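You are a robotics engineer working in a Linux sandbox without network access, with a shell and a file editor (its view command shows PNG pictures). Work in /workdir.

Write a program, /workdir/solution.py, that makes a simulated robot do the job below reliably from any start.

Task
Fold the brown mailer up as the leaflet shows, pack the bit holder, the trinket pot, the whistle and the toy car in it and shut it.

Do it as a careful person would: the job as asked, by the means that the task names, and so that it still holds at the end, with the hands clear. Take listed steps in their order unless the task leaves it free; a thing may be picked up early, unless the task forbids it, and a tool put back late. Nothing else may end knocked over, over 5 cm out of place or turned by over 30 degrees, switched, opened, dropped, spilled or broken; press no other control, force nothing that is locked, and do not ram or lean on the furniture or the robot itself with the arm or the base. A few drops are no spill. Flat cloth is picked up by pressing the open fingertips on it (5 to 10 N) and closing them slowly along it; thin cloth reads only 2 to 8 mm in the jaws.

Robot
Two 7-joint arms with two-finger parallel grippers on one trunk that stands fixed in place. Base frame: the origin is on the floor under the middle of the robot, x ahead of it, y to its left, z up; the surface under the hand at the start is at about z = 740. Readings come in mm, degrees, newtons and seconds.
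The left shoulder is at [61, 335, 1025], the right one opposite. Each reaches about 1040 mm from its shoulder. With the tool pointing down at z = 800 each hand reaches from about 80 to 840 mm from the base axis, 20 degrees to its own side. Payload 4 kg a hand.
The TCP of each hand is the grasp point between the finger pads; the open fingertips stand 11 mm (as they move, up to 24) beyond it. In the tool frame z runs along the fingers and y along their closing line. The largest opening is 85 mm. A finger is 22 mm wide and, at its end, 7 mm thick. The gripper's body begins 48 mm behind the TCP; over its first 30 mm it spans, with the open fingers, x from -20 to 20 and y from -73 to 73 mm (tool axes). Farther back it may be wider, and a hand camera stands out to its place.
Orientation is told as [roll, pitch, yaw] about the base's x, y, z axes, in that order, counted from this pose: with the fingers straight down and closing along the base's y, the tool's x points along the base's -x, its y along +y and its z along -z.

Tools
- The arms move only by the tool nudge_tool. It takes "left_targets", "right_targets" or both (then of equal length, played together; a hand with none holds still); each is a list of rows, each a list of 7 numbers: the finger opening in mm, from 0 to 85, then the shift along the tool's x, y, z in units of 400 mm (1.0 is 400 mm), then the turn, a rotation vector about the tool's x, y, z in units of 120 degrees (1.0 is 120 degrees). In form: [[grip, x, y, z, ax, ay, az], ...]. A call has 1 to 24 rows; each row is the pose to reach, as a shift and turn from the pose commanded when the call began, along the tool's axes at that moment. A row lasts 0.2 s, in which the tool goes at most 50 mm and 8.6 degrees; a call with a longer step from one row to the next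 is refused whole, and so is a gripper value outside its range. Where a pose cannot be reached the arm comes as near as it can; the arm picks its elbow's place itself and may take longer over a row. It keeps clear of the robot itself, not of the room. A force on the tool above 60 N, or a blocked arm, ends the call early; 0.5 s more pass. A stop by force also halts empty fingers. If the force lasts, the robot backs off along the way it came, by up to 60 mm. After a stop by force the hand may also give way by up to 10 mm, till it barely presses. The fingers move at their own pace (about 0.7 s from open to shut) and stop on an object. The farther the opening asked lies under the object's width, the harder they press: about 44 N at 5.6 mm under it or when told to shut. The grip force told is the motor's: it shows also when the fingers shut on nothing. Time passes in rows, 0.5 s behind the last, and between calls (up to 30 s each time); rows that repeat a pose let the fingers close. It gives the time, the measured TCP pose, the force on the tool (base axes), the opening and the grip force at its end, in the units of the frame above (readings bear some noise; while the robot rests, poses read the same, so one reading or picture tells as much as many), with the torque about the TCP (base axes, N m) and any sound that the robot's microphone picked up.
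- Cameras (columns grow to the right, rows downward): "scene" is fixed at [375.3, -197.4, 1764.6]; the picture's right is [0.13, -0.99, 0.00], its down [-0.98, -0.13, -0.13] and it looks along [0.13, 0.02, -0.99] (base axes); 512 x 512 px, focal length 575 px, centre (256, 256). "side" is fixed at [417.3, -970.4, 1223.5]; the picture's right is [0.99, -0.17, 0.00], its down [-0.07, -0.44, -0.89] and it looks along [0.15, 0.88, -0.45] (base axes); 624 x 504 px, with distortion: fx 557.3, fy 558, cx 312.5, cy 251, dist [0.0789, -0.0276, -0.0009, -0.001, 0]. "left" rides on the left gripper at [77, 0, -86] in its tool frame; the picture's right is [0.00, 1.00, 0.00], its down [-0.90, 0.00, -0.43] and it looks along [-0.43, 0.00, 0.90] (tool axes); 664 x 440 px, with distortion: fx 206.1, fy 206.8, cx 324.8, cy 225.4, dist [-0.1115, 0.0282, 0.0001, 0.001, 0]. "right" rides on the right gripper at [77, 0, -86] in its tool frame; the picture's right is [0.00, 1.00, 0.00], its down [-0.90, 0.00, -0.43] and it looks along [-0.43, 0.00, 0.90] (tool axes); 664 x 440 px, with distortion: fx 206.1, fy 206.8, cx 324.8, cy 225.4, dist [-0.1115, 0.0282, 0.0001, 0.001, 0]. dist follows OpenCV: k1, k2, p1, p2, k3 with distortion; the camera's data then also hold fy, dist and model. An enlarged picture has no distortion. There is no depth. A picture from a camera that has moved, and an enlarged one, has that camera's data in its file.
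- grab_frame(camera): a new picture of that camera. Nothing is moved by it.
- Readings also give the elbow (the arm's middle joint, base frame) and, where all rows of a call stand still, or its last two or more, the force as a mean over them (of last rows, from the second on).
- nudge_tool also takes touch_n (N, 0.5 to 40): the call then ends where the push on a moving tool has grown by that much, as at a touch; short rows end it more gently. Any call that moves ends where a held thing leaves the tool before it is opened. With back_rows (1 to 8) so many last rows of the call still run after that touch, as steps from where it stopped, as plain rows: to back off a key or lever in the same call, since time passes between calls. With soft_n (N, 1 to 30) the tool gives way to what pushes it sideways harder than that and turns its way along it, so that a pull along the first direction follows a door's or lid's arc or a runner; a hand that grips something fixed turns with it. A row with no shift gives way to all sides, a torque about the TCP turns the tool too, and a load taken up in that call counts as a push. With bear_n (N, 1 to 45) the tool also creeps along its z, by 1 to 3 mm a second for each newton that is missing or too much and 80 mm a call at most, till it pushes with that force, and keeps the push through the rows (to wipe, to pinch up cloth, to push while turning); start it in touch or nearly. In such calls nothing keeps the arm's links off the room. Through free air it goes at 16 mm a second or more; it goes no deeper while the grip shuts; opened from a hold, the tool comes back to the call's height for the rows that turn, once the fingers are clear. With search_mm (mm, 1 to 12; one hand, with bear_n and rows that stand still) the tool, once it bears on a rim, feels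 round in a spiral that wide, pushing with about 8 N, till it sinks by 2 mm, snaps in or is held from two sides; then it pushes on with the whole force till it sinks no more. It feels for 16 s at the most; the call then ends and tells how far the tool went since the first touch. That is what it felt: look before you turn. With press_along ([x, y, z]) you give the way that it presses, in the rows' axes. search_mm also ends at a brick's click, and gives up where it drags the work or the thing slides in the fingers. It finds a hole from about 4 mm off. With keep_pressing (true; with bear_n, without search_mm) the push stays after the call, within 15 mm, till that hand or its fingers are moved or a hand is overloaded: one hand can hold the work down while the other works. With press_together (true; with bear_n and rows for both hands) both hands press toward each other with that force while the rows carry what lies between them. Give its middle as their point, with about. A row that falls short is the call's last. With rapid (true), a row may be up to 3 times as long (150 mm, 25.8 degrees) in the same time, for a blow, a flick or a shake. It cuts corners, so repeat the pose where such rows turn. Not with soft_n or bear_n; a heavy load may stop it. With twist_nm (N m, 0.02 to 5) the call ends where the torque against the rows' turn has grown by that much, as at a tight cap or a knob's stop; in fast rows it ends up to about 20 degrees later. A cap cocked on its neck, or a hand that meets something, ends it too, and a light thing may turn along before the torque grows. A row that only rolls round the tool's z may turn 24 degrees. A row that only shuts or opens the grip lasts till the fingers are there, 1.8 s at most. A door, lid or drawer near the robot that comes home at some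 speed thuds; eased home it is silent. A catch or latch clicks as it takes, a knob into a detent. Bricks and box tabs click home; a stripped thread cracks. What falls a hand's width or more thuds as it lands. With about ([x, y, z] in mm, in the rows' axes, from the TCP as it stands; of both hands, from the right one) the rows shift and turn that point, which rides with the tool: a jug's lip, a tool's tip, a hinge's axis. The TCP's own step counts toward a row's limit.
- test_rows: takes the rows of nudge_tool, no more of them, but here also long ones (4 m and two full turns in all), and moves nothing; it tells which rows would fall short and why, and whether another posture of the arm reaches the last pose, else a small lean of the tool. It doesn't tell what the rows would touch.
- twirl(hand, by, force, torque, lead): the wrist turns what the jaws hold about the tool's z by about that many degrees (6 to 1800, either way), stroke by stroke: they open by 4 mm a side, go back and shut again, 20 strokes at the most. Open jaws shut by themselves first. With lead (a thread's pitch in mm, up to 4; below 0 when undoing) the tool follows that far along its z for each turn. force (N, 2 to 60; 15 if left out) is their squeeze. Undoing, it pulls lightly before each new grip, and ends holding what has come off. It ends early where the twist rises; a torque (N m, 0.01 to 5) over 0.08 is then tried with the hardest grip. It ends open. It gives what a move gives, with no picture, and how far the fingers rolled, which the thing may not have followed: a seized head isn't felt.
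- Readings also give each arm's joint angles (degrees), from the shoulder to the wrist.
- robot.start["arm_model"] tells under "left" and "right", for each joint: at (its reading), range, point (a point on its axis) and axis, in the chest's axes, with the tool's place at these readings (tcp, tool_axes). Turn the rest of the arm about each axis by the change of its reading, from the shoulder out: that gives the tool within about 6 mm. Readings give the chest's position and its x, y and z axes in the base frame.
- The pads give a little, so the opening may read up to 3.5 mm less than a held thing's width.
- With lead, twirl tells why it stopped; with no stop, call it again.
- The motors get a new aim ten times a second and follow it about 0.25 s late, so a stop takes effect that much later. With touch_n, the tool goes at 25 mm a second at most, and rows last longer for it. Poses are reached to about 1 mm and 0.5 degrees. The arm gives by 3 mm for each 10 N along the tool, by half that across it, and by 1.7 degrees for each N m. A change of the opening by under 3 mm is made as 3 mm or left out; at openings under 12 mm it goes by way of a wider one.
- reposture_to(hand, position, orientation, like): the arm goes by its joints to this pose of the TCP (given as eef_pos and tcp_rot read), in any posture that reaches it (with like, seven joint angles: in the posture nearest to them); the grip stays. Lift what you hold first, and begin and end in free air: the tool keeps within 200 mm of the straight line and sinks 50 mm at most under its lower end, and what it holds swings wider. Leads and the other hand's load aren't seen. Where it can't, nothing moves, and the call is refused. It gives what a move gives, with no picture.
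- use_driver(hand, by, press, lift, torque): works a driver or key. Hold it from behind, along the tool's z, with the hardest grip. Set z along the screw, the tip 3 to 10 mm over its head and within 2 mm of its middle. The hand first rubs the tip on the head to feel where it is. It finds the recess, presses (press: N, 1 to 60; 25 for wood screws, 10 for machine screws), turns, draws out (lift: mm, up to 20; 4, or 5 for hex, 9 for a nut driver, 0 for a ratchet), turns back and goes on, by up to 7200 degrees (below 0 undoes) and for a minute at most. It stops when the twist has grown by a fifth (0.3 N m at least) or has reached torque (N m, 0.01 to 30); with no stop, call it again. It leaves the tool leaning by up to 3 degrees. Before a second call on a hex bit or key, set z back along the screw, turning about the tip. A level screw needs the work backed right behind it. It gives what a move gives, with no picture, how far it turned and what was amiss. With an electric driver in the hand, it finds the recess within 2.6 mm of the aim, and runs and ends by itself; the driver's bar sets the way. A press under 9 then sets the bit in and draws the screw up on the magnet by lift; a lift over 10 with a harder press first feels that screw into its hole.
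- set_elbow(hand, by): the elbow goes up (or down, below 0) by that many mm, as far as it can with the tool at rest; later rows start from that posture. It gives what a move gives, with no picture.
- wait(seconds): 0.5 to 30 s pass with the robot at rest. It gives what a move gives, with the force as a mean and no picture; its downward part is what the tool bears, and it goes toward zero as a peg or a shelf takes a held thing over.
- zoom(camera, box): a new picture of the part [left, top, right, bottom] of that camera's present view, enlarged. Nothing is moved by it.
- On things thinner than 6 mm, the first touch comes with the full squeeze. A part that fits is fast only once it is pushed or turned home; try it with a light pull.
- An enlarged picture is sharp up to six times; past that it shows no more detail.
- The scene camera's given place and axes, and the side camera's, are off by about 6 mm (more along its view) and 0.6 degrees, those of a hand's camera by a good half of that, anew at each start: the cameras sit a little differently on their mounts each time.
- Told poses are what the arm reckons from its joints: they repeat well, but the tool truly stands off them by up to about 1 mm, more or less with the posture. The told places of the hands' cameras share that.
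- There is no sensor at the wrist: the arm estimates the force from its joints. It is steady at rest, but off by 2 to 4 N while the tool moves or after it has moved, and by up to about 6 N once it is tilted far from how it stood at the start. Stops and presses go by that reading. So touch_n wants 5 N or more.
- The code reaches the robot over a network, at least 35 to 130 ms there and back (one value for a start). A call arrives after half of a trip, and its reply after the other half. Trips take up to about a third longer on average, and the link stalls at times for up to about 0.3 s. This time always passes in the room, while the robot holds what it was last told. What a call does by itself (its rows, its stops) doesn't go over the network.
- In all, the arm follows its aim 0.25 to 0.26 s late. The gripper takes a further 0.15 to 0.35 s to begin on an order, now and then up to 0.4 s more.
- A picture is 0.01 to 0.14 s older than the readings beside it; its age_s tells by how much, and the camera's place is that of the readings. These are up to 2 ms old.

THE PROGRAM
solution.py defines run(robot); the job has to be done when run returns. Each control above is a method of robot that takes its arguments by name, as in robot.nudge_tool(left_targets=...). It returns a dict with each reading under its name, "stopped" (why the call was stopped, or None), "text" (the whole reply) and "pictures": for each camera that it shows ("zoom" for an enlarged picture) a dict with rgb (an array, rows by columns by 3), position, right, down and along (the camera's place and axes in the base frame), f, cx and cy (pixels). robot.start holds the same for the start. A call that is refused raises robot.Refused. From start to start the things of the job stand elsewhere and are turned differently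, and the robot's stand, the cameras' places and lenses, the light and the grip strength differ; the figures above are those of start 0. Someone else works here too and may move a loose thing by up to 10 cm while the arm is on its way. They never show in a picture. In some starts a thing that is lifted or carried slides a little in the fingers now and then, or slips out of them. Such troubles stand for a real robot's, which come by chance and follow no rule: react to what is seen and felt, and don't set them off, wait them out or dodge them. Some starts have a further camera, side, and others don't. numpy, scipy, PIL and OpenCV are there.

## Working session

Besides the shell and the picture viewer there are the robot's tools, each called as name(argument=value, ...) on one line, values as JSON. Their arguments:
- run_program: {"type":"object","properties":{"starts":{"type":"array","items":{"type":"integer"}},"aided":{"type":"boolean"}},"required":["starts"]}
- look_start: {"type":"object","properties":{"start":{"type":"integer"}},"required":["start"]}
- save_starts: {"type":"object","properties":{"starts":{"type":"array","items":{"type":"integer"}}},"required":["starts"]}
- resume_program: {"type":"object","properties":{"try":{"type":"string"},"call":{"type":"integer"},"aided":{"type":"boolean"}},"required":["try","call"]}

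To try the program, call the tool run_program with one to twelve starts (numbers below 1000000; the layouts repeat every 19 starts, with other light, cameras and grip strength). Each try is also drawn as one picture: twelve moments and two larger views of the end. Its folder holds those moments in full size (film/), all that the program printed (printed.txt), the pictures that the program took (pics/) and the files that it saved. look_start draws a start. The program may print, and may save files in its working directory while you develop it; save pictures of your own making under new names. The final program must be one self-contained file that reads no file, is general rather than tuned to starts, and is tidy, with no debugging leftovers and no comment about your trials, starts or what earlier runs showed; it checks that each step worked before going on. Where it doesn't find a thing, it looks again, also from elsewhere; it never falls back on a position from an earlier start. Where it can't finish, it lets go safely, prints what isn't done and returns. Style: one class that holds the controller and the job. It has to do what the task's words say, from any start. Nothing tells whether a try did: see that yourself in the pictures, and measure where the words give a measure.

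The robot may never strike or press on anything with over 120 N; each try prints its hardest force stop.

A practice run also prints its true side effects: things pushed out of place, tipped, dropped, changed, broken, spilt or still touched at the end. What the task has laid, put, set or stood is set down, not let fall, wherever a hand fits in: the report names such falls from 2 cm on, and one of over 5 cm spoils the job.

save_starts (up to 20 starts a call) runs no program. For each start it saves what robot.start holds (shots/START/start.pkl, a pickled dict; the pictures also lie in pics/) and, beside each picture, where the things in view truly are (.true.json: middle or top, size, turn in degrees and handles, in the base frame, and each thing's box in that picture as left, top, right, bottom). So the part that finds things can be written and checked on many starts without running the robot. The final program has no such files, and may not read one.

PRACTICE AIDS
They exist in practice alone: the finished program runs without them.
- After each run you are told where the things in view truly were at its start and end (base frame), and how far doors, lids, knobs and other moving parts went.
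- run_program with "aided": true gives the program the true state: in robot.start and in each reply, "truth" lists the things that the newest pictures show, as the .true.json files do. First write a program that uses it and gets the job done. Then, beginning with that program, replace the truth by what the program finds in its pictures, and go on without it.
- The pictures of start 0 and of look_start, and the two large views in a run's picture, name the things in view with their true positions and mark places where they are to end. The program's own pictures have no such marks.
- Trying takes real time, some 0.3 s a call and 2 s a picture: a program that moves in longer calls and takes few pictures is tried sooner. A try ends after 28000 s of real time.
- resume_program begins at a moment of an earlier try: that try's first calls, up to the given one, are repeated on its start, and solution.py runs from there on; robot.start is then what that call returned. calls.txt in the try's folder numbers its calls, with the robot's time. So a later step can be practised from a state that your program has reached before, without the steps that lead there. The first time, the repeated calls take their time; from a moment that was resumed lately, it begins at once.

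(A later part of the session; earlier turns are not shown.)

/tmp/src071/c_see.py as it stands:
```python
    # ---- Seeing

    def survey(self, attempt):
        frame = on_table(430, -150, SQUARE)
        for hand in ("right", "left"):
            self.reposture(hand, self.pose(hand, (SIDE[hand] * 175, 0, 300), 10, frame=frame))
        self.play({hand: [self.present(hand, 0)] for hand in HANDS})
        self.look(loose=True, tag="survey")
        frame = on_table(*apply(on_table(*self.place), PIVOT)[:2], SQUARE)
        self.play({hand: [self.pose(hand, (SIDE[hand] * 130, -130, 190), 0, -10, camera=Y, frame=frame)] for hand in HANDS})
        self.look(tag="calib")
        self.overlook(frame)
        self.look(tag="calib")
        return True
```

```bash
cd /workdir; cat src/a_head.py src/b_arm.py
```

```text
"""Fold the brown mailer as the leaflet shows, pack the four things in it and shut it.

Places on the mailer are given in its own frame: the origin lies on the table under the middle of
its base, x runs along the base to the right, y toward the lid and z up. Millimetres and degrees.
"""
from contextlib import contextmanager, suppress
from functools import partial

import cv2
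import numpy as np
from scipy import ndimage, optimize
from scipy.spatial import KDTree
from scipy.spatial.transform import Rotation

HANDS = ("left", "right")
SIDE = {"left": -1, "right": 1}
OTHER = {"left": "right", "right": "left"}
X, Y, Z = np.eye(3)
TOOL_DOWN = np.diag([-1.0, 1.0, -1.0])
POSTURE = {"left": [80, 40, 60, 100, -55, 55, 90], "right": [-5, 38, -20, 100, 10, 50, 80]}
SIDE_GIVE = 0.5  # mm by which an arm gives sideways for each newton

TABLE = 740.0
CARD = 2.8
SQUARE = -90.0  # the mailer's yaw with its lid away from the robot
HALF_DEPTH, WALL, LID = 61.4, 58.0, 119.6
RIM = WALL + CARD / 2
PIVOT = (0, 58, 0)  # middle of the smallest circle round the flat blank
LOCKED, SPRUNG = (89.5, 83, 96), (51, 43, 62)  # a side's three creases with its tabs in their slots, and let go
LIFTED = 20  # from this angle on, a finger gets behind a panel
UPRIGHT = 87  # the angle of the front and back walls at which a side rolls in best
CARRY = 88.0  # height of the fingertips at which a thing clears the walls

TRAY = [(-120, -75), (120, -75), (120, 75), (-120, 75), (-120, -75)]  # outlines with the pale side on their left
LEAFLET = [(0, 200), (0, -200)]

# A tint is log(red / green) + i log(blue / green), counted from that of the flat blank.
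BACKGROUND = (-0.15 + 0.24j, 0, 0.1 - 0.14j)
THINGS = {  # tint, width in the jaws, place in the mailer (x, y) and the hand's yaw there
    "bit holder": (-0.7 - 0.25j, 26, (-50, -1), 0),
    "trinket pot": (0.1 + 0.44j, 40, (0, 33), -90),
    "whistle": (0.26 - 0.42j, 24, (0, -24), -90),
    "toy car": (0.9 + 0.3j, 24, (51, -1), 0),
}

CHANCE, DOUBTFUL, GOOD = 0.15, 0.33, 0.45  # mean agreement between the model's edges and a picture's


# ---- Geometry

def sin(degrees):
    return np.sin(np.radians(degrees))


def cos(degrees):
    return np.cos(np.radians(degrees))


def wrap(degrees, period=360):
    return (degrees + period / 2) % period - period / 2


def turn(axis, degrees):
    x, y, z = axis
    cross = np.array([[0, -z, y], [z, 0, -x], [-y, x, 0]])
    return np.eye(3) + sin(degrees) * cross + (1 - cos(degrees)) * cross @ cross


def rigid(rotation, shift):
    matrix = np.eye(4)
    matrix[:3, :3], matrix[:3, 3] = rotation, shift
    return matrix


def apply(matrix, points):
    return np.asarray(points, float) @ matrix[:3, :3].T + matrix[:3, 3]


def on_table(x, y, yaw):
    return rigid(turn(Z, yaw), (x, y, TABLE))


def inside(outline, points, margin=0):
    """Which points lie within a convex outline, at least that far from its sides."""
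    corners = np.asarray(outline, float) @ (1, 1j)
    sides = np.roll(corners, -1) - corners
    sense = np.sign(np.sum(corners.conj() * sides).imag)
    offsets = (points[:, :2] @ (1, 1j))[:, None] - corners
    return np.all(sense * (offsets * sides.conj() / abs(sides)).imag > margin, axis=1)


def finger_reach(opening):
    """How far the fingertips stand beyond the TCP."""
    return np.sqrt(57.15 ** 2 - (opening / 2 - 5.9) ** 2) - 32.85


# ---- The mailer's shape

def blank():
    """The panels of the flat blank: parent, a point of the crease, the way out from it, outline."""
    def mirrored(*half):
        return [*half, *[(-x, y) for x, y in half[::-1]]]

    panels = {
        "base": (None, (0, 0), (0, 0), mirrored((97.5, -61.4), (97.5, 61.4))),
        "front": ("base", (0, -61.4), (0, -1), mirrored((95, -61.4), (95, -119.4))),
        "back": ("base", (0, 61.4), (0, 1), mirrored((95, 61.4), (95, 119.4))),
        "lid": ("back", (0, 119.4), (0, 1), mirrored((87.5, 119.4), (87.5, 239))),
        "tuck": ("lid", (0, 239), (0, 1), mirrored((82, 239), (82, 271), (78, 282), (71, 288), (62, 290))),
    }
    ear = [(95, 64.5), (152, 64.5), (152, 101.5), (128, 114.5), (95, 117)]
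    wing = [(87.5, 122), (97.5, 124), (111.5, 135), (124.5, 152), (135.5, 171), (135.5, 214), (87.5, 232)]
    for hand, s in SIDE.items():
        for name, parent, x, outline in (
                ("wing", "lid", 87.5, wing),
                ("back ear", "back", 95, ear),
                ("front ear", "front", 95, [(u, -v) for u, v in ear]),
                ("outer", "base", 98.3, [(98.3, -62.5), (156.2, -62.5), (156.2, 62.5), (98.3, 62.5)]),
                ("top", hand + " outer", 156.2, [(156.2, -58), (163.1, -58), (163.1, 58), (156.2, 58)]),
                ("inner", hand + " top", 163.1, [(163.1, -58), (218.5, -56), (218.5, 56), (163.1, 58)])):
            panels[f"{hand} {name}"] = (parent, (s * x, 0), (s, 0), [(s * u, v) for u, v in outline])
    return panels


def edge_marks(panels):
    """Points along all cuts, creases and slots of the flat blank: panel number, place and direction."""
    lines = []
    for number, (parent, _, _, outline) in enumerate(panels.values()):
        corners = outline + outline[:1] * (parent is None)
        lines += [(number, start, end, 4) for start, end in zip(corners, corners[1:])]
    for x in (-91.6, 91.6):
        for y in (-32.45, 32.45):
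            corners = [(x + 2.3 * u, y + 13.15 * v) for u, v in ((-1, -1), (-1, 1), (1, 1), (1, -1), (-1, -1))]
            lines += [(0, start, end, 1.5) for start, end in zip(corners, corners[1:])]
    marks = []
    for number, start, end, pitch in lines:
        way = np.subtract(end, start)
        count = int(np.ceil(np.hypot(*way) / pitch))
        marks += [(number, (*(start + way * (k + 0.5) / count), CARD / 2), (*way / np.hypot(*way), 0))
                  for k in range(count)]
    return [np.array(column) for column in zip(*marks)]


def side_angles(hand, *angles):
    return {f"{hand} {name}": angle for name, angle in zip(("outer", "top", "inner"), angles)}


PANELS = blank()
MARK_PANEL, MARK_PLACE, MARK_WAY = edge_marks(PANELS)


def fold(angles, frame=np.eye(4)):
    """Where each panel of the flat blank goes when its creases stand at these angles."""
    moves = {}
    for name, (parent, point, out, _) in PANELS.items():
        crease = np.array([*point, CARD / 2])
        rotation = turn((out[1], -out[0], 0), angles.get(name, 0))
        moves[name] = moves.get(parent, frame) @ rigid(rotation, crease - rotation @ crease)
    return moves


def moved_by(name, creases):
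    """Whether the panel moves when one of these creases is folded."""
    return name is not None and (name in creases or moved_by(PANELS[name][0], creases))


def folded_marks(moves):
    """The places and directions of the edge marks with the panels moved like that."""
    matrices = np.array(list(moves.values()))[MARK_PANEL]
    places, ways = (np.einsum("nij,nj->ni", matrices[:, :3, :3], flat) for flat in (MARK_PLACE, MARK_WAY))
    return places + matrices[:, :3, 3], ways


def screens_of(moves):
    return [(moves[name], panel[3]) for name, panel in PANELS.items()]


# ---- Pictures. A view is a picture with its camera's data; a pixel is the number column + i * row.

def project(view, points):
    x, y, depth = np.moveaxis((points - view["position"]) @ view["axes"], -1, 0)
    return view["centre"] + view["f"] * (x + 1j * y) / np.maximum(depth, 1e-3)


def in_picture(view, pixels, border=4):
    rows, columns = view["rgb"].shape[:2]
    return (abs(pixels.real - columns / 2) < columns / 2 - border) & (abs(pixels.imag - rows / 2) < rows / 2 - border)


def unhidden(view, points, screens):
    """Which points the camera sees past flat convex screens, each given as (frame, outline)."""
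    seen = np.ones(len(points), bool)
    distance = np.linalg.norm(points - view["position"], axis=1)
    for frame, outline in screens:
        eye, local = (apply(np.linalg.inv(frame), where) - CARD / 2 * Z for where in (view["position"], points))
        part = eye[2] / (eye[2] - local[:, 2] + 1e-9)
        crossing = (part > 0) & ((1 - part) * distance > 2)
        seen[crossing] &= ~inside(outline, eye + part[crossing, None] * (local[crossing] - eye), -0.5)
    return seen


def blur(image, sigma):
    if np.iscomplexobj(image):
        return blur(image.real.copy(), sigma) + 1j * blur(image.imag.copy(), sigma)
    return cv2.GaussianBlur(image, None, sigma)


def edge_field(rgb, scale):
    """How clear an edge runs through each pixel (the size) and twice its direction (the angle)."""
    image = blur(np.log(rgb.astype(np.float32) + 12), 0.7)
    slope = cv2.Sobel(image, -1, 0, 1) - 1j * cv2.Sobel(image, -1, 1, 0)
    power = blur(np.sum(abs(slope) ** 2, axis=2), 3 * scale)
    return blur(np.sum(slope ** 2, axis=2), scale) / (power + 3 * np.percentile(power[rgb.any(axis=2)], 25))


def agreement(view, field, points, ways):
    """For each point, how well the picture shows an edge there that runs the given way."""
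    pixels = project(view, points)
    way = project(view, points + ways) - pixels
    edge = ndimage.map_coordinates(field, [pixels.imag, pixels.real], order=1)
    return (edge * (way.conj() / (abs(way) + 0.05)) ** 2).real


def shares_of(pixels, spacing):
    """Weights that let marks which crowd together in a picture count as one."""
    points = np.column_stack([pixels.real, pixels.imag])
    return 1 / np.maximum(0, 1 - KDTree(points).query(points, k=6)[0] / spacing).sum(axis=1)


def tint_of(rgb):
    red, green, blue = np.moveaxis(np.log(rgb.astype(np.float32) + 8), -1, 0)
    return red - green + 1j * (blue - green)


def from_above(view, middle, reach, pitch, height):
    """The picture redrawn as a map of a level plane (columns along x, rows along y), and the part of it in sight."""
    steps = np.arange(-reach, reach + pitch / 2, pitch)
    x, y = np.meshgrid(middle[0] + steps, middle[1] + steps)
    points = np.dstack([x, y, np.full_like(x, TABLE + height)])
    pixels = project(view, points).astype(np.complex64)
    source = blur(view["rgb"], max(0.3, 0.4 * pitch * view["scale"]))
    clear = unhidden(view, points[::4, ::4].reshape(-1, 3), view["screens"]).reshape(points[::4, ::4].shape[:2])
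    shown = in_picture(view, pixels) & clear.repeat(4, 0).repeat(4, 1)[:len(steps), :len(steps)]
    return cv2.remap(source, pixels.real.copy(), pixels.imag.copy(), cv2.INTER_LINEAR), shown


def match(field, places, ways, yaws, half, power):
    """For each yaw and shift, how well a pattern of marks fits a map of directions with cells of 3 mm."""
    field = np.dstack([field.real, field.imag]).astype(np.float32)
    votes = []
    for yaw in yaws:
        spin = np.exp(1j * np.radians(yaw))
        cells, turned = (places * spin + half * (1 + 1j)) / 3, (ways * spin) ** power
        pattern = np.zeros((2 * half // 3 + 1,) * 2 + (2,), np.float32)
        np.add.at(pattern, (np.rint(cells.imag).astype(int), np.rint(cells.real).astype(int)),
                  np.column_stack([turned.real, turned.imag]))
        votes.append(cv2.matchTemplate(field, pattern, cv2.TM_CCORR))
    return np.array(votes)


def peak(votes, middle, reach, yaws):
    index, row, column = np.unravel_index(np.argmax(votes), votes.shape)
    return middle + 3 * np.array([column, row]) - reach, yaws[index]


def find_pale(views, outline, middle, reach, height):
    """Points along the outline of something paler than the table, or None if it is not in sight."""
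    corners = np.array(outline) @ (1, 1j)
    sides = [np.linspace(start, end, int(abs(end - start) / 3)) for start, end in zip(corners, corners[1:])]
    places = np.concatenate(sides)
    ways = np.concatenate([1j * np.gradient(side) / abs(side[1] - side[0]) for side in sides])
    half, yaws = 3 * int(abs(places).max() / 3 + 2), np.arange(-40, 41, 2)
    field = 0
    for view in views:
        image, shown = from_above(view, middle, reach + half, 3, height)
        tint = tint_of(image)
        down, across = np.gradient(blur(tint.imag - tint.real, 1))
        field = field + (across + 1j * down) * ndimage.binary_erosion(shown, iterations=3)
    votes = match(field / np.maximum(abs(field), 0.06), places, ways, yaws, half, 1)
    if votes.max() < 70:
        return None
    middle, yaw = peak(votes, middle, reach, yaws)
    return apply(on_table(*middle, yaw), np.column_stack([places.real, places.imag, 0 * places.real]))[:, :2]


class MailerPacker:
    """The controller of both arms and the job that it does."""

    def __init__(self, robot):
        self.robot = robot
        self.readings = robot.start
        self.aim = {hand: self.tool(hand) for hand in HANDS}
        self.grip = {hand: 85.0 for hand in HANDS}
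        self.carrying = False
        self.clicks = 0
        self.lens = {hand: self.camera(robot.start["pictures"][hand], self.into_tool(hand)) for hand in HANDS}
        self.mount = {hand: np.zeros(6) for hand in HANDS}
        self.card_tint = {}
        self.place = np.array([0.0, 0.0, SQUARE])
        self.angles = dict.fromkeys(PANELS, 0.0)
        self.tray = self.leaflet = None

    # ---- Moving the arms. A pose is (TCP position, tool rotation, opening), in the base frame.

    def call(self, control, **arguments):
        reply = getattr(self.robot, control)(**arguments)
        if "left_eef_pos" in reply:
            self.readings = reply
        self.clicks += sum(line.count("click") for line in reply["text"].splitlines() if line.startswith("heard"))
        return reply

    def tool(self, hand):
        rotation = Rotation.from_euler("xyz", self.readings[hand + "_tcp_rot"], degrees=True).as_matrix()
        return np.array(self.readings[hand + "_eef_pos"], float), rotation @ TOOL_DOWN

    def into_tool(self, hand):
        position, rotation = self.tool(hand)
        return np.linalg.inv(rigid(rotation, position))

    def opening(self, hand):
        return float(np.clip(self.readings[hand + "_width"], 0, 85))

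    def force(self, hand):
        return np.array(self.readings[hand + "_contact_force"], float)

    def fingertip(self, hand):
        """The middle of the fingertips in the mailer's frame."""
        position, rotation = self.tool(hand)
        return apply(np.linalg.inv(on_table(*self.place)), position + finger_reach(self.opening(hand)) * rotation[:, 2])

    def pointing(self, at, along, camera, opening=0, edge=(0, 0), frame=None):
        """The pose with the fingertips' middle (or the point `edge` beside it) at `at`."""
        frame = on_table(*self.place) if frame is None else frame
        x = camera - along * (camera @ along)
        x = x / np.linalg.norm(x)
        rotation = frame[:3, :3] @ np.column_stack([x, np.cross(along, x), along])
        return apply(frame, at) - rotation @ [*edge, finger_reach(opening)], rotation, opening

    def pose(self, hand, at, lean=0, back=0, camera=None, **how):
        """Fingers down; the hand leans to its own side and toward the lid, its camera on the inside."""
        out = SIDE[hand] * X
        along = turn(X, -back) @ (-out * sin(lean) - Z * cos(lean))
        return self.pointing(at, along, -out if camera is None else camera, **how)

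    def behind(self, hand, at, face, gap=0, **how):
        """The pose in which the shut fingertips stand `gap` off a panel whose outer normal is `face`."""
        rotation = on_table(*self.place)[:3, :3].T @ self.pose(hand, at, **how)[1]
        thickness = np.abs(face @ rotation[:, :2]) @ [11, 7]
        return self.pose(hand, at + face * (CARD / 2 + thickness + gap), **how)

    def shifted(self, pose, by):
        return pose[0] + on_table(*self.place)[:3, :3] @ by, *pose[1:]

    def present(self, hand, opening=None):
        return *self.aim[hand], self.grip[hand] if opening is None else opening

    def rows(self, paths, step, swing):
        """Cut the hands' paths into rows of equal count that are short enough."""
        rows = {hand: [] for hand in paths}
        last = {hand: self.aim[hand] for hand in paths}
        for index in range(max(map(len, paths.values()))):
            goal = {hand: path[min(index, len(path) - 1)] for hand, path in paths.items()}
            shift = {hand: goal[hand][0] - last[hand][0] for hand in paths}
            twist = {hand: Rotation.from_matrix(last[hand][1].T @ goal[hand][1]) for hand in paths}
            need = max(max(np.linalg.norm(shift[hand]) / step, np.degrees(twist[hand].magnitude()) / swing)
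                       for hand in paths)
            count = max(1, int(np.ceil(need - 1e-6)))
            for hand in paths:
                for part in np.arange(1, count + 1) / count:
                    rotation = Rotation.from_rotvec(twist[hand].as_rotvec() * part).as_matrix()
                    rows[hand].append((last[hand][0] + shift[hand] * part, last[hand][1] @ rotation, goal[hand][2]))
            last = goal
        return rows

    def play(self, paths, step=45, swing=8, dwell=0, **options):
        """Move the hands through their poses together. Returns False where a touch ended the move."""
        paths = {hand: list(path) for hand, path in paths.items()}
        paths = {hand: path + path[-1:] * dwell for hand, path in paths.items()}
        for _ in range(12):
            rows = self.rows(paths, step, swing)
            total = len(next(iter(rows.values())))
            count = int(np.ceil(total / np.ceil(total / 24)))
            targets = {}
            for hand in rows:
                position, rotation = self.aim[hand]
                targets[hand + "_targets"] = [
                    [float(opening), *(rotation.T @ (p - position) / 400).tolist(),
                     *(Rotation.from_matrix(rotation.T @ r).as_rotvec(degrees=True) / 120).tolist()]
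                    for p, r, opening in rows[hand][:count]]
            reply = self.call("nudge_tool", **targets, **options)
            stop = reply["stopped"]
            short = any(words in reply["text"] for words in ("out of reach", "short by", "would meet"))
            for hand in rows:
                position, rotation, self.grip[hand] = rows[hand][count - 1]
                self.aim[hand] = self.tool(hand) if stop or short or "bear_n" in options else (position, rotation)
            if short:
                raise RuntimeError("a pose is out of reach")
            if stop and "left the tool" in stop and not self.carrying:
                count = int(stop.partition("row ")[2].split()[0].strip(":,.;")) - 1 if "row " in stop else 0
            elif stop and "touch_n" in options and "left the tool" not in stop:
                return False
            elif stop:
                raise RuntimeError(stop)
            if count >= total:
                return True
            paths = {hand: path[count:] for hand, path in rows.items()}
        raise RuntimeError("the move is stopped again and again")

    def move(self, hand, *poses, **how):
        return self.play({hand: poses}, **how)

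    def approach(self, hand, *poses, **how):
        """Move through free air and take the pose that is reached as the new zero of the aim."""
        self.move(hand, *poses, **how)
        self.aim[hand] = self.tool(hand)

    def rise(self, hand, height):
        self.approach(hand, self.shifted(self.present(hand), height * Z))

    def press(self, paths, force, **how):
        """Follow the paths while bearing straight down."""
        down = self.aim[next(iter(paths))][1].T @ -Z
        self.play(paths, bear_n=force, press_along=down.tolist(), **how)

    def reposture(self, hand, pose):
        """Go to a pose in free air, with the elbow in its working place."""
        orientation = Rotation.from_matrix(pose[1] @ TOOL_DOWN).as_euler("xyz", degrees=True)
        self.call("reposture_to", hand=hand, position=pose[0].tolist(), orientation=orientation.tolist(),
                  like=POSTURE[hand])
        self.aim[hand] = self.tool(hand)

    def beside(self, hand, **how):
        """The waiting pose beside the mailer, from which the hand's camera sees it."""
        return self.pose(hand, (SIDE[hand] * 200, -15, 165), 20, **how)

    def mend_posture(self, hand):
        """Undo a flipped wrist, and keep the left elbow away from whatever stands at that end of the table."""
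        drift = np.subtract(self.readings[hand + "_joint angles"], POSTURE[hand])
        if abs(drift[4]) > 75 or hand == "left" and drift[2] < -18:
            self.reposture(hand, self.present(hand))

    def retire(self, *hands):
        """Lift the hands clear and take them to their waiting poses."""
        for hand in hands:
            if np.linalg.norm(self.aim[hand][0] - self.beside(hand)[0]) < 15:
                continue
            if self.fingertip(hand)[2] < 115:
                self.rise(hand, 145 - self.fingertip(hand)[2])
            if self.aim[hand][1][:, 0] @ self.beside(hand)[1][:, 0] < -0.5:
                self.move(hand, self.beside(hand, camera=Y))
            self.approach(hand, self.beside(hand))
            self.mend_posture(hand)

    def pause(self, seconds):
        self.call("wait", seconds=seconds)

    def let_go(self):
        """Set down what is carried, open the jaws that hold something and draw both hands back."""
        self.aim = {hand: self.tool(hand) for hand in HANDS}
        loaded, self.carrying = self.carrying and self.opening("left") > 10, False
        if loaded:
            self.move("left", self.shifted(self.present("left"), -self.fingertip("left")[2] * Z), step=5, touch_n=8)
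        for hand in sorted(HANDS, key=self.opening, reverse=True):
            if self.opening(hand) > self.grip[hand] + 1:
                self.move(hand, self.present(hand, min(85, self.opening(hand) + 20)), dwell=3)
            position, rotation, opening = self.present(hand)
            if self.fingertip(hand)[2] < 160 or opening > 0:
                self.approach(hand, (position - 70 * rotation[:, 2], rotation, opening), step=25)
```

```bash
cd /workdir; cat src/c_see.py
```

```text
    # ---- Seeing the mailer

    @staticmethod
    def camera(picture, frame=np.eye(4)):
        """A picture with its camera's data, told in another frame if one is given."""
        axes = np.column_stack([picture["right"], picture["down"], picture["along"]])
        return {"rgb": picture["rgb"], "f": picture["f"], "centre": picture["cx"] - 0.5 + 1j * (picture["cy"] - 0.5),
                "position": apply(frame, picture["position"]), "axes": frame[:3, :3] @ axes}

    def snap(self, hand, points=None, margin=0):
        """A view from a hand: all that lies above the gripper in its picture, or enlarged on these points."""
        rows, columns = self.lens[hand]["rgb"].shape[:2]
        box = whole = np.array([0, 0, columns, 0.8 * rows])
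        if points is not None:
            points = np.vstack([points + margin * way for way in (X + Y, X - Y, Y - X, -X - Y)])
            pixels = project(self.lens[hand], apply(self.into_tool(hand), points))
            box = np.clip([pixels.real.min(), pixels.imag.min(), pixels.real.max(), pixels.imag.max()], 0, np.tile(whole[2:], 2))
        box = box if min(box[2:] - box[:2]) > 50 else whole
        return self.view_of(self.call("zoom", camera=hand, box=box.astype(int).tolist())["pictures"]["zoom"], hand)

    def view_of(self, picture, hand):
        """Prepare a picture for measuring: its edges, and the grippers that hide a part of it."""
        view = self.camera(picture)
        view.update(hand=hand, told=(view["position"], view["axes"]), screens=[])
        self.remount(view)
        view["scale"] = view["f"] / (view["position"][2] - TABLE - 15)
        view["sharp"] = edge_field(view["rgb"], max(1.0, 0.9 * view["scale"]))
        view["soft"] = blur(view["sharp"], 1.8 * view["scale"]) * 2
        for holder in HANDS:
            position, rotation = self.tool(holder)
            tip, wide = finger_reach(self.opening(holder)) + 3, self.opening(holder) / 2 + 12
            outline = [(wide, tip), (max(wide + 20, 68), -55), (50, -200)]
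            outline += [(-y, z) for y, z in outline[::-1]]
            view["screens"] += [(rigid(rotation[:, [1, 2, 0]], position + x * rotation[:, 0]), outline) for x in (-16, 14)]
        return view

    def remount(self, view):
        """Correct a camera's told place by what is known of how it sits on its mount."""
        position, axes = view["told"]
        error = self.mount[view["hand"]]
        view["position"] = position + axes @ error[:3]
        view["axes"] = axes @ Rotation.from_rotvec(error[3:] / 300).as_matrix()

    def locked(self, hand):
        return self.angles[hand + " outer"] > 78 and self.angles[hand + " top"] + self.angles[hand + " inner"] > 140

    def lid_slope(self):
        return self.angles["back"] + self.angles["lid"]

    def seen_marks(self, view, moves):
        places = folded_marks(moves)[0]
        return in_picture(view, project(view, places)) & unhidden(view, places, screens_of(moves) + view["screens"])

    def evidence(self, views, angles, field="soft"):
        """How strongly the views speak for the mailer with these angles, and the number of marks in sight."""
        moves = fold(angles, on_table(*self.place))
        places, ways = folded_marks(moves)
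        total = count = 0
        for view in views:
            seen = self.seen_marks(view, moves)
            shares = shares_of(project(view, places[seen]), 4 * view["scale"])
            total += shares @ (agreement(view, view[field], places[seen], ways[seen]) - CHANCE)
            count += shares.sum()
        return total, count

    def quality(self, views):
        total, count = self.evidence(views, self.angles, "sharp")
        return total / max(count, 150)

    def search(self, views, reach, swing, unsure=()):
        """The best of all places and yaws round the present ones, by the level edges on the table and at the rim."""
        places, ways = folded_marks(fold(self.angles))
        known = (abs(ways[:, 2]) < 0.1) & ~np.array([moved_by(name, unsure) for name in PANELS])[MARK_PANEL]
        moves = fold(self.angles, on_table(*self.place))
        known &= np.any([unhidden(view, folded_marks(moves)[0], screens_of(moves)) for view in views], axis=0)
        half = 3 * int(np.max(np.hypot(*(places[known & (places[:, 2] < 65)] - PIVOT)[:, :2].T)) / 3 + 2)
        middle, reach = apply(on_table(*self.place), PIVOT)[:2], 3 * (reach // 3)
        yaws = self.place[2] + np.arange(-swing, swing + 1, 1.5)
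        votes = 0
        for height in (CARD / 2, RIM):
            marks = known & (abs(places[:, 2] - height) < 4)
            if not marks.any():
                continue
            field = 0
            for view in views:
                image, shown = from_above(view, middle, reach + half, 1.5, height)
                field = field + edge_field(image, 1) * ndimage.binary_erosion(shown, iterations=4)
            flat = (1, 1j, 0)
            votes += match(blur(field, 1.3)[::2, ::2], (places[marks] - PIVOT) @ flat, ways[marks] @ flat, yaws, half, 2)
        middle, yaw = peak(votes, middle, reach, yaws)
        return np.array([*middle - turn(Z, yaw)[:2] @ PIVOT, wrap(yaw)])

    def refine(self, views, creases=(), cameras=False):
        """Lay the model's edges on those of the pictures by small changes of place, angles and camera mounts."""
        for field in ("soft", "sharp"):
            moves = fold(self.angles, on_table(*self.place))
            seen = [self.seen_marks(view, moves) for view in views]
            place, angles = self.place, dict(self.angles)
            mounts = np.concatenate([self.mount[hand] for hand in HANDS])

            def misfit(change):
                self.place = place + change[:3] * (1, 1, 0.5)
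                self.angles = {**angles, **{name: angles[name] + by for name, by in zip(creases, change[3:])}}
                cost = 0.1 * np.sum(change[3:3 + len(creases)] ** 2)
                if cameras:
                    self.mount = dict(zip(HANDS, np.split(mounts + change[-12:], 2)))
                    cost += 0.3 * np.sum((mounts + change[-12:]) ** 2)
                places, ways = folded_marks(fold(self.angles, on_table(*self.place)))
                for view, marks in zip(views, seen):
                    self.remount(view)
                    cost -= agreement(view, view[field], places[marks], ways[marks]).sum()
                return cost / 30

            start = np.zeros(3 + len(creases) + 12 * cameras)
            misfit(optimize.minimize(misfit, start, method="L-BFGS-B", options={"eps": 0.02, "ftol": 1e-5, "maxiter": 60}).x)

    def scan(self, views, angles, name, span):
        """The angles with one crease turned, within the span, to where the views speak for it most."""
        trials = [{**angles, name: angle} for angle in np.arange(span[0], span[1] + 1, 3.0)]
        return max(trials, key=lambda trial: self.evidence(views, trial)[0] - 0.15 * abs(trial[name] - angles[name]))

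    def measure(self, views, folded, reach):
        """Fit the model to the views and tell how well it fits. The folded creases may also have sprung back."""
        before, expected = self.angles, {**self.angles, **folded}
        found = []
        for self.place in (self.place, self.search(views, reach, reach // 4, folded)):
            self.angles = expected
            self.refine(views)
            found.append((self.evidence(views, expected, "sharp")[0], self.place))
        self.place = max(found, key=lambda pair: pair[0])[1]
        outcomes = []
        for angles in (expected, before)[:1 + bool(folded)]:
            for name in [*folded] * 2:
                angles = self.scan(views, angles, name, (angles[name] - 15, angles[name] + 15))
            outcomes.append(angles)
        self.angles = max(outcomes, key=lambda angles: self.evidence(views, angles)[0])
        loose = ["lid"] if self.locked("left") and self.locked("right") else ["lid", "front", "back"]
        creases = [name for name in PANELS if name in folded or name in loose and self.angles["back"] > 10]
        self.refine(views, creases)
        for name in folded:
            low, high = sorted((before[name], expected[name]))
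            angles = self.scan(views, {**self.angles, name: expected[name]}, name, (low - 6, high + 12))
            if abs(angles[name] - self.angles[name]) > 6:
                self.angles = angles
                self.refine(views, creases)
        return self.quality(views)

    def snaps(self, angles, margin):
        """A view of the whole mailer from each hand."""
        return [self.snap(hand, folded_marks(fold(angles, on_table(*self.place)))[0], margin) for hand in HANDS]

    def look(self, folded=(), loose=False):
        """Measure where the mailer lies and how far these creases are folded; search wider if it fits badly."""
        folded, before, outcomes = dict(folded), (self.place, self.angles), []
        for reach in (60 if loose else 21, 135):
            self.place, self.angles = before
            views = self.snaps({**self.angles, **folded}, reach * 0.7)
            outcomes.append((self.measure(views, folded, reach), self.place, self.angles, views))
            if outcomes[-1][0] > GOOD:
                break
        quality, self.place, self.angles, views = max(outcomes, key=lambda outcome: outcome[0])
        if quality < DOUBTFUL:
            self.place, self.angles = before
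            raise RuntimeError("the mailer is not seen clearly")
        return views

    def survey(self, attempt):
        """Find the blank, the tray and the leaflet, and learn from the blank how the cameras sit."""
        lookout = np.array([(430, -150), (480, -50), (400, -250)][attempt % 3])
        for hand in ("right", "left"):
            self.reposture(hand, self.pose(hand, (SIDE[hand] * 175, 0, 300), 10, frame=on_table(*lookout, SQUARE)))
        self.play({hand: [self.present(hand, 0)] for hand in HANDS})
        self.mount = {hand: np.zeros(6) for hand in HANDS}
        wide = [self.snap(hand) for hand in HANDS]
        self.place = np.array([*lookout - (PIVOT[1], 0), SQUARE])
        self.place = self.search(wide, 210, 180)
        views = self.snaps(self.angles, 20)
        middle = apply(on_table(*self.place), PIVOT)[:2]
        frame = on_table(*middle, SQUARE)
        self.play({hand: [self.pose(hand, (SIDE[hand] * 130, -130, 190), 0, -10, camera=Y, frame=frame)] for hand in HANDS})
        views += self.snaps(self.angles, 20)
        wide.append(self.snap("left"))
        self.overlook(frame)
        views += self.snaps(self.angles, 20)
        for _ in range(2):
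            self.refine(views, cameras=True)
        if min(self.quality([view]) for view in views) < DOUBTFUL:
            return False
        for view in wide:
            self.remount(view)
        for view in views[-2:]:
            image, shown = from_above(view, middle, 90, 3, CARD)
            self.card_tint[view["hand"]] = tint_of(np.median(image[shown], axis=0))
        self.tray = find_pale(wide, TRAY, middle + (0, 330), 180, 12)
        self.leaflet = find_pale(wide[:2], LEAFLET, middle + (300, 0), 180, 0)
        return self.tray is not None and self.leaflet is not None

    def things_in(self, view, middle, reach):
        """The things that a view shows round a place: for each, the points that it covers and its thickest spot."""
        image, shown = from_above(view, middle, reach, 1, 13)
        tints = np.array([*(tint for tint, *_ in THINGS.values()), *BACKGROUND]) + self.card_tint[view["hand"]]
        nearest = np.argmin(abs(tint_of(image)[..., None] - tints), axis=2)
        found = {}
        for number, name in enumerate(THINGS):
            mask = ndimage.binary_opening(ndimage.binary_closing(shown & (nearest == number)), iterations=2)
            labels, _ = ndimage.label(ndimage.binary_closing(mask, iterations=3))
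            sizes = np.bincount(labels.ravel())
            for label in np.argsort(sizes):
                if 250 < sizes[label] < 3000:
                    points = np.argwhere(labels == label)[:, ::-1] + middle - reach
                    depth = ndimage.distance_transform_edt(labels == label)[labels == label]
                    if np.ptp(points, axis=0).max() < 90 and points[:, 0].max() < self.leaflet[:, 0].min():
                        found[name] = points, np.average(points, axis=0, weights=depth ** 4)
        return found
```

```bash
cd /workdir; sed -n 1,330p src/d_job.py
```

```text
    # ---- Holding and moving the mailer

    def hold(self, hand, x, y, lean, back=0, force=30, level=CARD, **how):
        """Press the mailer down at (x, y), keep pressing, and measure where it then lies."""
        height = level + 2 + 11 * sin(lean) + 7 * abs(sin(back))
        self.retire(OTHER[hand])
        for _ in range(4):
            self.approach(hand, self.pose(hand, (x, y, 125), lean, back, **how))
            self.look()
            if np.hypot(*(self.fingertip(hand)[:2] - (x, y))) > 15:
                continue
            self.move(hand, self.pose(hand, (x, y, max(height + 20, 80)), lean, back, **how))
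            self.move(hand, self.pose(hand, (x, y, height), lean, back, **how), step=20)
            self.press({hand: [self.present(hand)]}, force, dwell=4, keep_pressing=True)
            if force > 20:  # the arm bends sideways under the push; take that strain off the card
                position, *rest = self.present(hand)
                eased = position + SIDE_GIVE * self.force(hand) * (1, 1, 0)
                self.press({hand: [(eased, *rest)]}, force, step=4, dwell=2, keep_pressing=True)
            self.look()
            if np.linalg.norm(self.fingertip(hand) - (x, y, height)) < 15:
                return
            self.rise(hand, 125 - self.fingertip(hand)[2])
        raise RuntimeError("the mailer cannot be held down")

    def spot(self, to_tray, to_leaflet, farthest):
        """A place for the mailer with that much room toward the tray and the leaflet, within the arms' reach."""
        y = self.tray[:, 1].min() - to_tray
        behind = self.leaflet[np.argsort(abs(self.leaflet[:, 1] - y))[:100], 0].min()
        return np.array([min(behind - to_leaflet, farthest + y / 4), y])

    def packing_spot(self):
        """A place near enough for the left hand to reach straight down into the mailer."""
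        y = max(self.place[1], min(self.tray[:, 1].min() - 165, -110))
        return np.array([min(self.place[0], 620 + 0.8 * y), y])

    def square_up(self, _):
        """Turn and slide the flat blank with both hands till it lies square in the free room."""
        goal = apply(on_table(*self.spot(250, 330, 465), SQUARE), PIVOT)[:2]
        for _ in range(10):
            way = goal - apply(on_table(*self.place), PIVOT)[:2]
            swing = wrap(SQUARE - self.place[2])
            if abs(swing) < 3 and np.linalg.norm(way) < 9:
                return True
            self.stroke(way, np.clip(1.15 * swing, -40, 40) if np.linalg.norm(way) < 30 or abs(swing) < 25 else 0)
        return False

    def stroke(self, way, swing):
        """Press on two flaps at opposite ends of the blank and carry it along and round."""
        middle, yaw = apply(on_table(*self.place), PIVOT)[:2], self.place[2]
        ends = [((-190, 0), (190, 0)), ((0, -90), (0, 262)), ((-120, -88), (112, 190)), ((120, -88), (-112, 190))]
        ends += [pair[::-1] for pair in ends]
        ends = max(ends, key=lambda pair: turn(Z, yaw + swing / 2)[1, :2] @ np.subtract(*pair))

        def place(part):
            return np.array([*middle + way * part - turn(Z, yaw + swing * part)[:2] @ PIVOT, yaw + swing * part])

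        def both(height, *parts):
            paths = {hand: [] for hand in HANDS}
            for hand, end in zip(HANDS, ends):
                back = np.clip((420 - apply(on_table(*place(0.5)), (*end, 0))[0]) / 8, -10, 15)
                for part in parts:
                    x, y, _ = apply(on_table(*place(part)), (*end, 0))
                    frame = on_table(x, y, SQUARE + swing * (part - 0.5))
                    paths[hand].append(self.pose(hand, (0, 0, height), 10, back, frame=frame))
            return paths

        self.play(both(130, 0))
        self.aim = {hand: self.tool(hand) for hand in HANDS}
        self.look()
        if np.linalg.norm(self.place[:2] - place(0)[:2]) > 10:
            return
        self.play(both(9, 0), step=30)
        self.press(both(9, 0), 12, dwell=4)
        height = np.mean([self.fingertip(hand)[2] for hand in HANDS])
        self.press(both(height, *np.linspace(0, 1, 7)[1:]), 12, step=10, swing=2.8)
        self.play(both(60, 1))
        self.place = place(1)
        self.overlook(on_table(*middle + way, SQUARE))
        self.look(loose=True)

    def overlook(self, frame):
        """Take both hands to their waiting poses beside a place."""
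        self.play({hand: [self.beside(hand, frame=frame)] for hand in HANDS})
        self.aim = {hand: self.tool(hand) for hand in HANDS}
        self.mend_posture("left")

    def slide_to(self, goal):
        """Drag the mailer by its base."""
        if np.linalg.norm(goal - self.place[:2]) > 15:
            self.hold("left", -15, -10, 10, force=10)
            way = goal - self.place[:2]
            position, rotation = self.tool("left")
            self.press({"left": [(position + [*way * (1.08 + 6 / np.linalg.norm(way)), 0], rotation, 0)]}, 10, step=8)
            self.place = np.array([*goal, self.place[2]])
            self.rise("left", 120)
            self.retire("right")
            self.look(loose=True)
        return np.linalg.norm(goal - self.place[:2]) <= 15

    # ---- Folding

    @contextmanager
    def folding(self, hand, folded, lookout=None):
        """After the moves of a fold, even if they were cut short, take the hands off and measure its creases."""
        try:
            yield
        except (RuntimeError, self.robot.Refused) as trouble:
            print("A move was cut short:", trouble)
            self.let_go()
        self.retire(hand, OTHER[hand])
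        if lookout:
            self.approach(hand, self.pose(hand, *lookout))
        self.look(folded)

    def pry(self, hand, name, crease, out, length, bite, **how):
        """Push a fingertip into the cut edge of a flat panel and lift the edge by friction, till it rests well off the table."""
        def at(distance, height):
            return self.behind(hand, np.array([*crease, height]) + out * distance, out, -CARD / 2, **how)

        for deep in bite + np.array([0, 2, 4, 2]):
            self.approach(hand, at(length + 6, 110), at(length + 6, 50), at(length + 6, 8))
            self.move(hand, at(length + 6, -2.5), at(length - 2, -2), at(length - deep, -1), at(length - deep, -0.3), step=5)
            self.move(hand, *[at(length * cos(a) - deep * cos(a / 1.5), (length - 6) * sin(a)) for a in range(7, 43, 7)])
            self.move(hand, *[at((length - 9.5) * cos(a), (length - 6.5) * sin(a)) for a in (48, 56, 64)])
            self.move(hand, at(0.62 * length, 0.78 * length), at(length + 8, 0.7 * length), at(length + 20, 120))
            self.look({name: 28})
            if self.angles[name] > LIFTED:
                return
        raise RuntimeError("an edge of the blank cannot be lifted")

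    def push_over(self, hand, crease, out, length, start, end, lean=0, **how):
        """Get behind a lifted panel with the back of the fingers and turn it from one angle to another."""
        poses = []
        for angle in np.linspace(start, end, int(abs(end - start) / 9) + 2):
            radius = length if angle < 90 else length - 13
            distance = radius * cos(angle) + CARD / 2 * sin(angle)
            height = radius * sin(angle) + CARD / 2 * (1 - cos(angle)) - 13 * (angle < 90)
            at = np.array([*crease, max(height, 2)]) + out * distance
            poses.append(self.behind(hand, at, out, -CARD / 2, lean=np.interp(angle, [50, 120], [0, lean]), **how))
        self.move(hand, *poses)

    def lift_wing(self, attempt):
        """Raise the right wing off the table, as a handle for the lid."""
        crease, length = (86, 205), 49
        with self.folding("right", {"right wing": 35}):
            self.hold("left", -20, 175, 30, opening=40)
            self.pry("right", "right wing", crease, X, length, 9 + attempt, lean=-2, camera=Y)
            self.move("right", *[self.pose("right", (x, 205, z), camera=Y) for x, z in ((152, 50), (148, 6))])
            self.push_over("right", crease, X, length, 22, 66, camera=Y)
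            self.push_over("right", crease, X, length, 66, 25, camera=Y)
            self.move("right", self.shifted(self.present("right"), (15, 0, 70)))
        return self.angles["right wing"] > 22

    def fold_back_wall(self, attempt):
        """Take the lid by its wing and swing it over, which folds the back wall."""
        def grasp(back, lid, wing, opening=0, reach=28):
            panel = fold({"back": back, "lid": lid, "right wing": wing}, on_table(*self.place))["right wing"]
            return self.pointing((86 + reach, 203, CARD / 2), -turn(Z, 15) @ X, Y, opening, frame=panel)

        if self.angles["back"] < 10 and self.angles["right wing"] <= 22 and not self.lift_wing(attempt):
            return False
        with self.folding("right", {"back": 72, "lid": -14, "right wing": 0}):
            self.hold("left", -50, -42, 10, -10, force=35)
            back, lid, wing = (self.angles[name] for name in ("back", "lid", "right wing"))
            wing, raised = (42, 50) if back < 10 else (wing, wing)
            self.move("right", self.pose("right", (200, 200, 130), 20, camera=Y))
            self.approach("right", grasp(back, lid, raised, 40, 90))
            self.move("right", grasp(back, lid, wing, 40, 65), grasp(back, lid, wing, 40, 48), grasp(back, lid, raised, 34))
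            self.move("right", grasp(back, lid, raised), dwell=3)
            path = [(10, 0, 48), (20, 0, 42), (30, 0, 35), (45, 0, 25), (60, 0, 15), (75, -2, 8), (90, -7, 0),
                    (110, -18, -5), (125, -28, -10), (135, -36, -12), (143, -42, -12), (150, -48, -12)]
            self.move("right", *[grasp(*state) for state in path if state[0] > back], step=20, swing=6)
            self.pause(6)
            self.move("right", grasp(125, -35, -12), grasp(100, -25, -10), grasp(80, -15, 5))
            self.move("right", grasp(80, -15, 5, 40), dwell=2)
            self.move("right", grasp(80, -15, 8, 40, 70))
            self.approach("right", self.pose("right", (220, 70, 165), 45, camera=Y))
        return self.angles["back"] > 58

    def fold_front_wall(self, attempt):
        crease, outside = (45, -HALF_DEPTH), -HALF_DEPTH - WALL - 15
        with self.folding("right", {"front": 75}):
            self.hold("left", -15, 15, 30, force=38)
            if self.angles["front"] < LIFTED:
                self.pry("right", "front", (30, -HALF_DEPTH), -Y, WALL, 14 + attempt, back=2)
            self.approach("right", *[self.pose("right", (45, outside, z)) for z in (110, 40, 8)])
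            self.push_over("right", crease, -Y, WALL, 22, 134, lean=25)
            self.pause(6)
            self.push_over("right", crease, -Y, WALL, 134, 60, lean=25)
            self.move("right", self.shifted(self.present("right"), (40, -10, 70)))
        return self.angles["front"] > 58

    def fold_ear(self, hand, wall):
        side, end = SIDE[hand], 1 if wall == "back" else -1

        def at(angle, gap=0, height=0):
            tip = np.array([side * (95 + 44 * cos(angle)), end * (68 - 44 * sin(angle)), 36 + height])
            face = np.array([side * sin(angle), end * cos(angle), 0])
            past = np.interp(angle, [40, 100], [0, 1])  # how far the hand has got past the lid's wing
            lean, back, skew = (40 - 10 * past, -10 * min(1, angle / 90), past) if wall == "back" else (15, 0, 1)
            return self.behind(hand, tip, face, gap, lean=lean, back=back, camera=-0.45 * skew * Y - side * X)

        start = at(0, 22)
        self.approach(hand, self.shifted(start, (side * 55, 0, 100)), self.shifted(start, (side * 30, 0, 20)), start)
        self.move(hand, *map(at, np.linspace(0, 132, 14)))
        self.pause(5)
        self.move(hand, *map(at, np.linspace(132, 60, 7)), at(60, 15), at(60, 50, 70))

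    def fold_ears(self, hand, _):
        ears = {wall: f"{hand} {wall} ear" for wall in ("front", "back") if self.angles[f"{hand} {wall} ear"] <= 58}
        with self.folding(hand, dict.fromkeys(ears.values(), 74)):
            self.hold(OTHER[hand], -SIDE[hand] * 30, 0, 25, force=25)
            for wall in ears:
                self.fold_ear(hand, wall)
        return all(self.angles[ear] > 58 for ear in ears.values())

    def raise_side(self, hand, attempt):
        """Lift the side flap by its edge, get under it and stand the outer wall up."""
        def at(x, z, lean):
            return self.pose(hand, (SIDE[hand] * x, 0, z), lean, edge=(11, 0))

        with self.folding(hand, side_angles(hand, 52, 5, 31)):
            self.hold(OTHER[hand], -SIDE[hand] * 40, 0, 20)
            if self.angles[hand + " outer"] + self.angles[hand + " inner"] < LIFTED:
                self.pry(hand, hand + " inner", (SIDE[hand] * 156.2, 0), SIDE[hand] * X, 62.5, 9 + attempt, lean=-2)
            self.approach(hand, at(226, 120, 10), at(226, 38, 10), at(222, 18, 30))
            self.move(hand, at(195, 18, 30), at(180, 24, 30), at(170, 36, 30), at(155, 56, 30), step=10)
            self.move(hand, at(135, 72, 25), at(115, 81, 20), at(90, 83, 15), at(70, 78, 10), at(55, 72, 10), step=12)
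            self.pause(3)
            self.move(hand, at(90, 92, 10), at(130, 92, 10), at(175, 95, 10), at(195, 130, 10))
        return self.angles[hand + " outer"] > 35

    def hold_walls_upright(self, hand):
        """Press on both ears of a side with open fingers, which draws the front and back walls up.

        Walls that lean out lift the ears into the way of the ridge, and walls that lean in catch it themselves.
        """
        def at(opening, z, tilt=0):
            return self.pose(hand, (SIDE[hand] * 104, 0, z), 0, tilt, opening=opening)

        self.retire(OTHER[hand])
        for _ in range(2):
            self.approach(hand, at(85, 135))
            self.look()
            if np.hypot(*(self.fingertip(hand)[:2] - (SIDE[hand] * 104, 0))) < 15:
                break
        self.move(hand, at(85, 69), step=25)
        for opening, z in ((85, 61), (71, 58), (58, 55.5)):
            self.move(hand, at(opening, z), dwell=1)
        self.angles[hand + " outer"], lack, skew, tilt = min(28, self.angles[hand + " outer"]), 3, 0, 0
        for _ in range(6):
            z, tilt = max(43, z - 1.3 * np.clip(lack, -3, 3)), np.clip(tilt + 0.6 * skew, -5, 5)
            self.move(hand, at(55, z, tilt), dwell=1)
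            self.look({"front": 86, "back": 85})
            lack, skew = UPRIGHT - (self.angles["front"] + self.angles["back"]) / 2, self.angles["front"] - self.angles["back"]
            if abs(lack) < 1.3 and abs(skew) < 3:
                return

    def on_ridge(self, hand):
        """Whether the fingertips bear on a level strip at the top of that side's wall."""
        x, _, z = self.fingertip(hand)
        return abs(abs(x) - 92) < 4 and abs(z - RIM - 1.5) < 2.5 and self.force(hand)[2] > 10

    def crease_ridge(self, hand):
        """Stand the outer wall up and press on its top. Tells whether the narrow strip there has folded flat."""
        def at(x, z, lean=35):
            return self.pose(hand, (SIDE[hand] * x, -4, z), lean, -5)

        self.approach(hand, at(232, 130, 20), at(232, 38), dwell=1)
        self.move(hand, at(200, 19), at(182, 19), at(166, 31), at(155, 44), at(137, 57), at(117, 65), at(99, 68),
                  at(98, 66, 25), at(97, 62, 12), at(96, 57, 8), at(94, 52, 8), at(93, 48, 8), step=12, swing=5)
        self.pause(2)
        flat = self.on_ridge(hand)
        self.move(hand, at(95, 62, 8), at(102, 70, 8), at(130, 75, 8), at(170, 80, 8), at(190, 110, 8), step=15)
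        return flat

    def roll_in(self, hand):
        """Straddle the wall, draw the inner wall down, pinch both and push the tabs into their slots."""
        def at(x, z, opening, lean=0, tilt=0):
            """The pose with the tip of the inner finger at (x, z)."""
            place = (SIDE[hand] * (x + opening / 2 * cos(lean)), -4 + 46 * tilt, z - opening / 2 * sin(lean) + 10 * tilt)
            return self.pose(hand, place, lean, -10 - 30 * tilt, camera=Y, opening=opening)

        self.approach(hand, at(165, 105, 48, 40), at(160, 62, 48, 40), dwell=1)
        self.move(hand, *[at(x, z, 48, 40) for x, z in ((121, 58), (108, 61), (100, 69), (90, 71))],
                  at(72, 67, 48, 27), at(58, 59, 48, 12), at(56, 54, 48), step=8, swing=4, dwell=1)
        self.move(hand, at(55, 50, 48), *[at(x, z, 102 - x) for x, z in ((57, 42), (60, 34), (65, 23), (70, 12))],
                  step=4, dwell=1)
        if self.opening(hand) < 40:
            self.move(hand, *[at(x, 12, 100 - x) for x in range(73, 89, 3)], step=1, dwell=2)
            self.move(hand, at(92.5, 12, 5), dwell=4)
        if self.opening(hand) > 15:
            raise RuntimeError("the inner wall is caught in the jaws")
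        self.move(hand, at(92.5, -5, 5), step=1.5, dwell=2)
        self.move(hand, at(92.5, 6, 5))
        tilt = self.clicks == 0  # where the pads slip first, the gripper's body is tilted down on to the ridge
        if tilt:
            self.move(hand, at(87, 8, 16), dwell=3)
            self.move(hand, at(87, 15, 16, tilt=1), step=6, swing=4)
            self.move(hand, at(88, -3, 14, tilt=1), step=2)
            self.move(hand, at(92.5, -3, 5, tilt=1), dwell=3)
            self.press({hand: [self.present(hand)]}, 20 if self.clicks else 42, dwell=8)
            self.move(hand, self.present(hand, 22), dwell=3)
            self.rise(hand, 30)
        self.move(hand, at(75, 7, 40, tilt=tilt), dwell=3)
        self.move(hand, at(62, 15, 66), at(54, 30, 85), dwell=2)
        self.approach(hand, *[at(x, z, 85) for x, z in ((50, 55), (58, 80), (75, 110))], step=20)

    def lock_side(self, hand, attempt):
        """Fold the inner wall down over the ears, press its tabs home and feel whether the wall stands."""
        def over_ridge(z):
            return self.pose(hand, (SIDE[hand] * 94, -4, z), 8, -5)

        other, firm = OTHER[hand], False
        home = {**side_angles(hand, *LOCKED), f"{hand} front ear": 89, f"{hand} back ear": 89, "front": 88, "back": 88}
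        with self.folding(hand, side_angles(hand, *LOCKED)):
            if self.locked(other):
                self.hold(other, SIDE[other] * 94, -4, 8, -5, force=22, level=RIM + 3)
            elif not self.locked(hand):
                self.hold(other, SIDE[other] * 40, 0, 20, force=35)
                self.crease_ridge(hand)  # its first bend would push a lightly held mailer away
                self.retire(other)
                self.angles.update(side_angles(hand, 56, 17, 32))
                self.hold_walls_upright(other)
            self.clicks = 0
            if not self.locked(hand) and (self.crease_ridge(hand) or attempt > 1):
                self.roll_in(hand)
            if self.clicks or self.locked(hand):
                self.retire(hand)
                self.angles.update(home)
```

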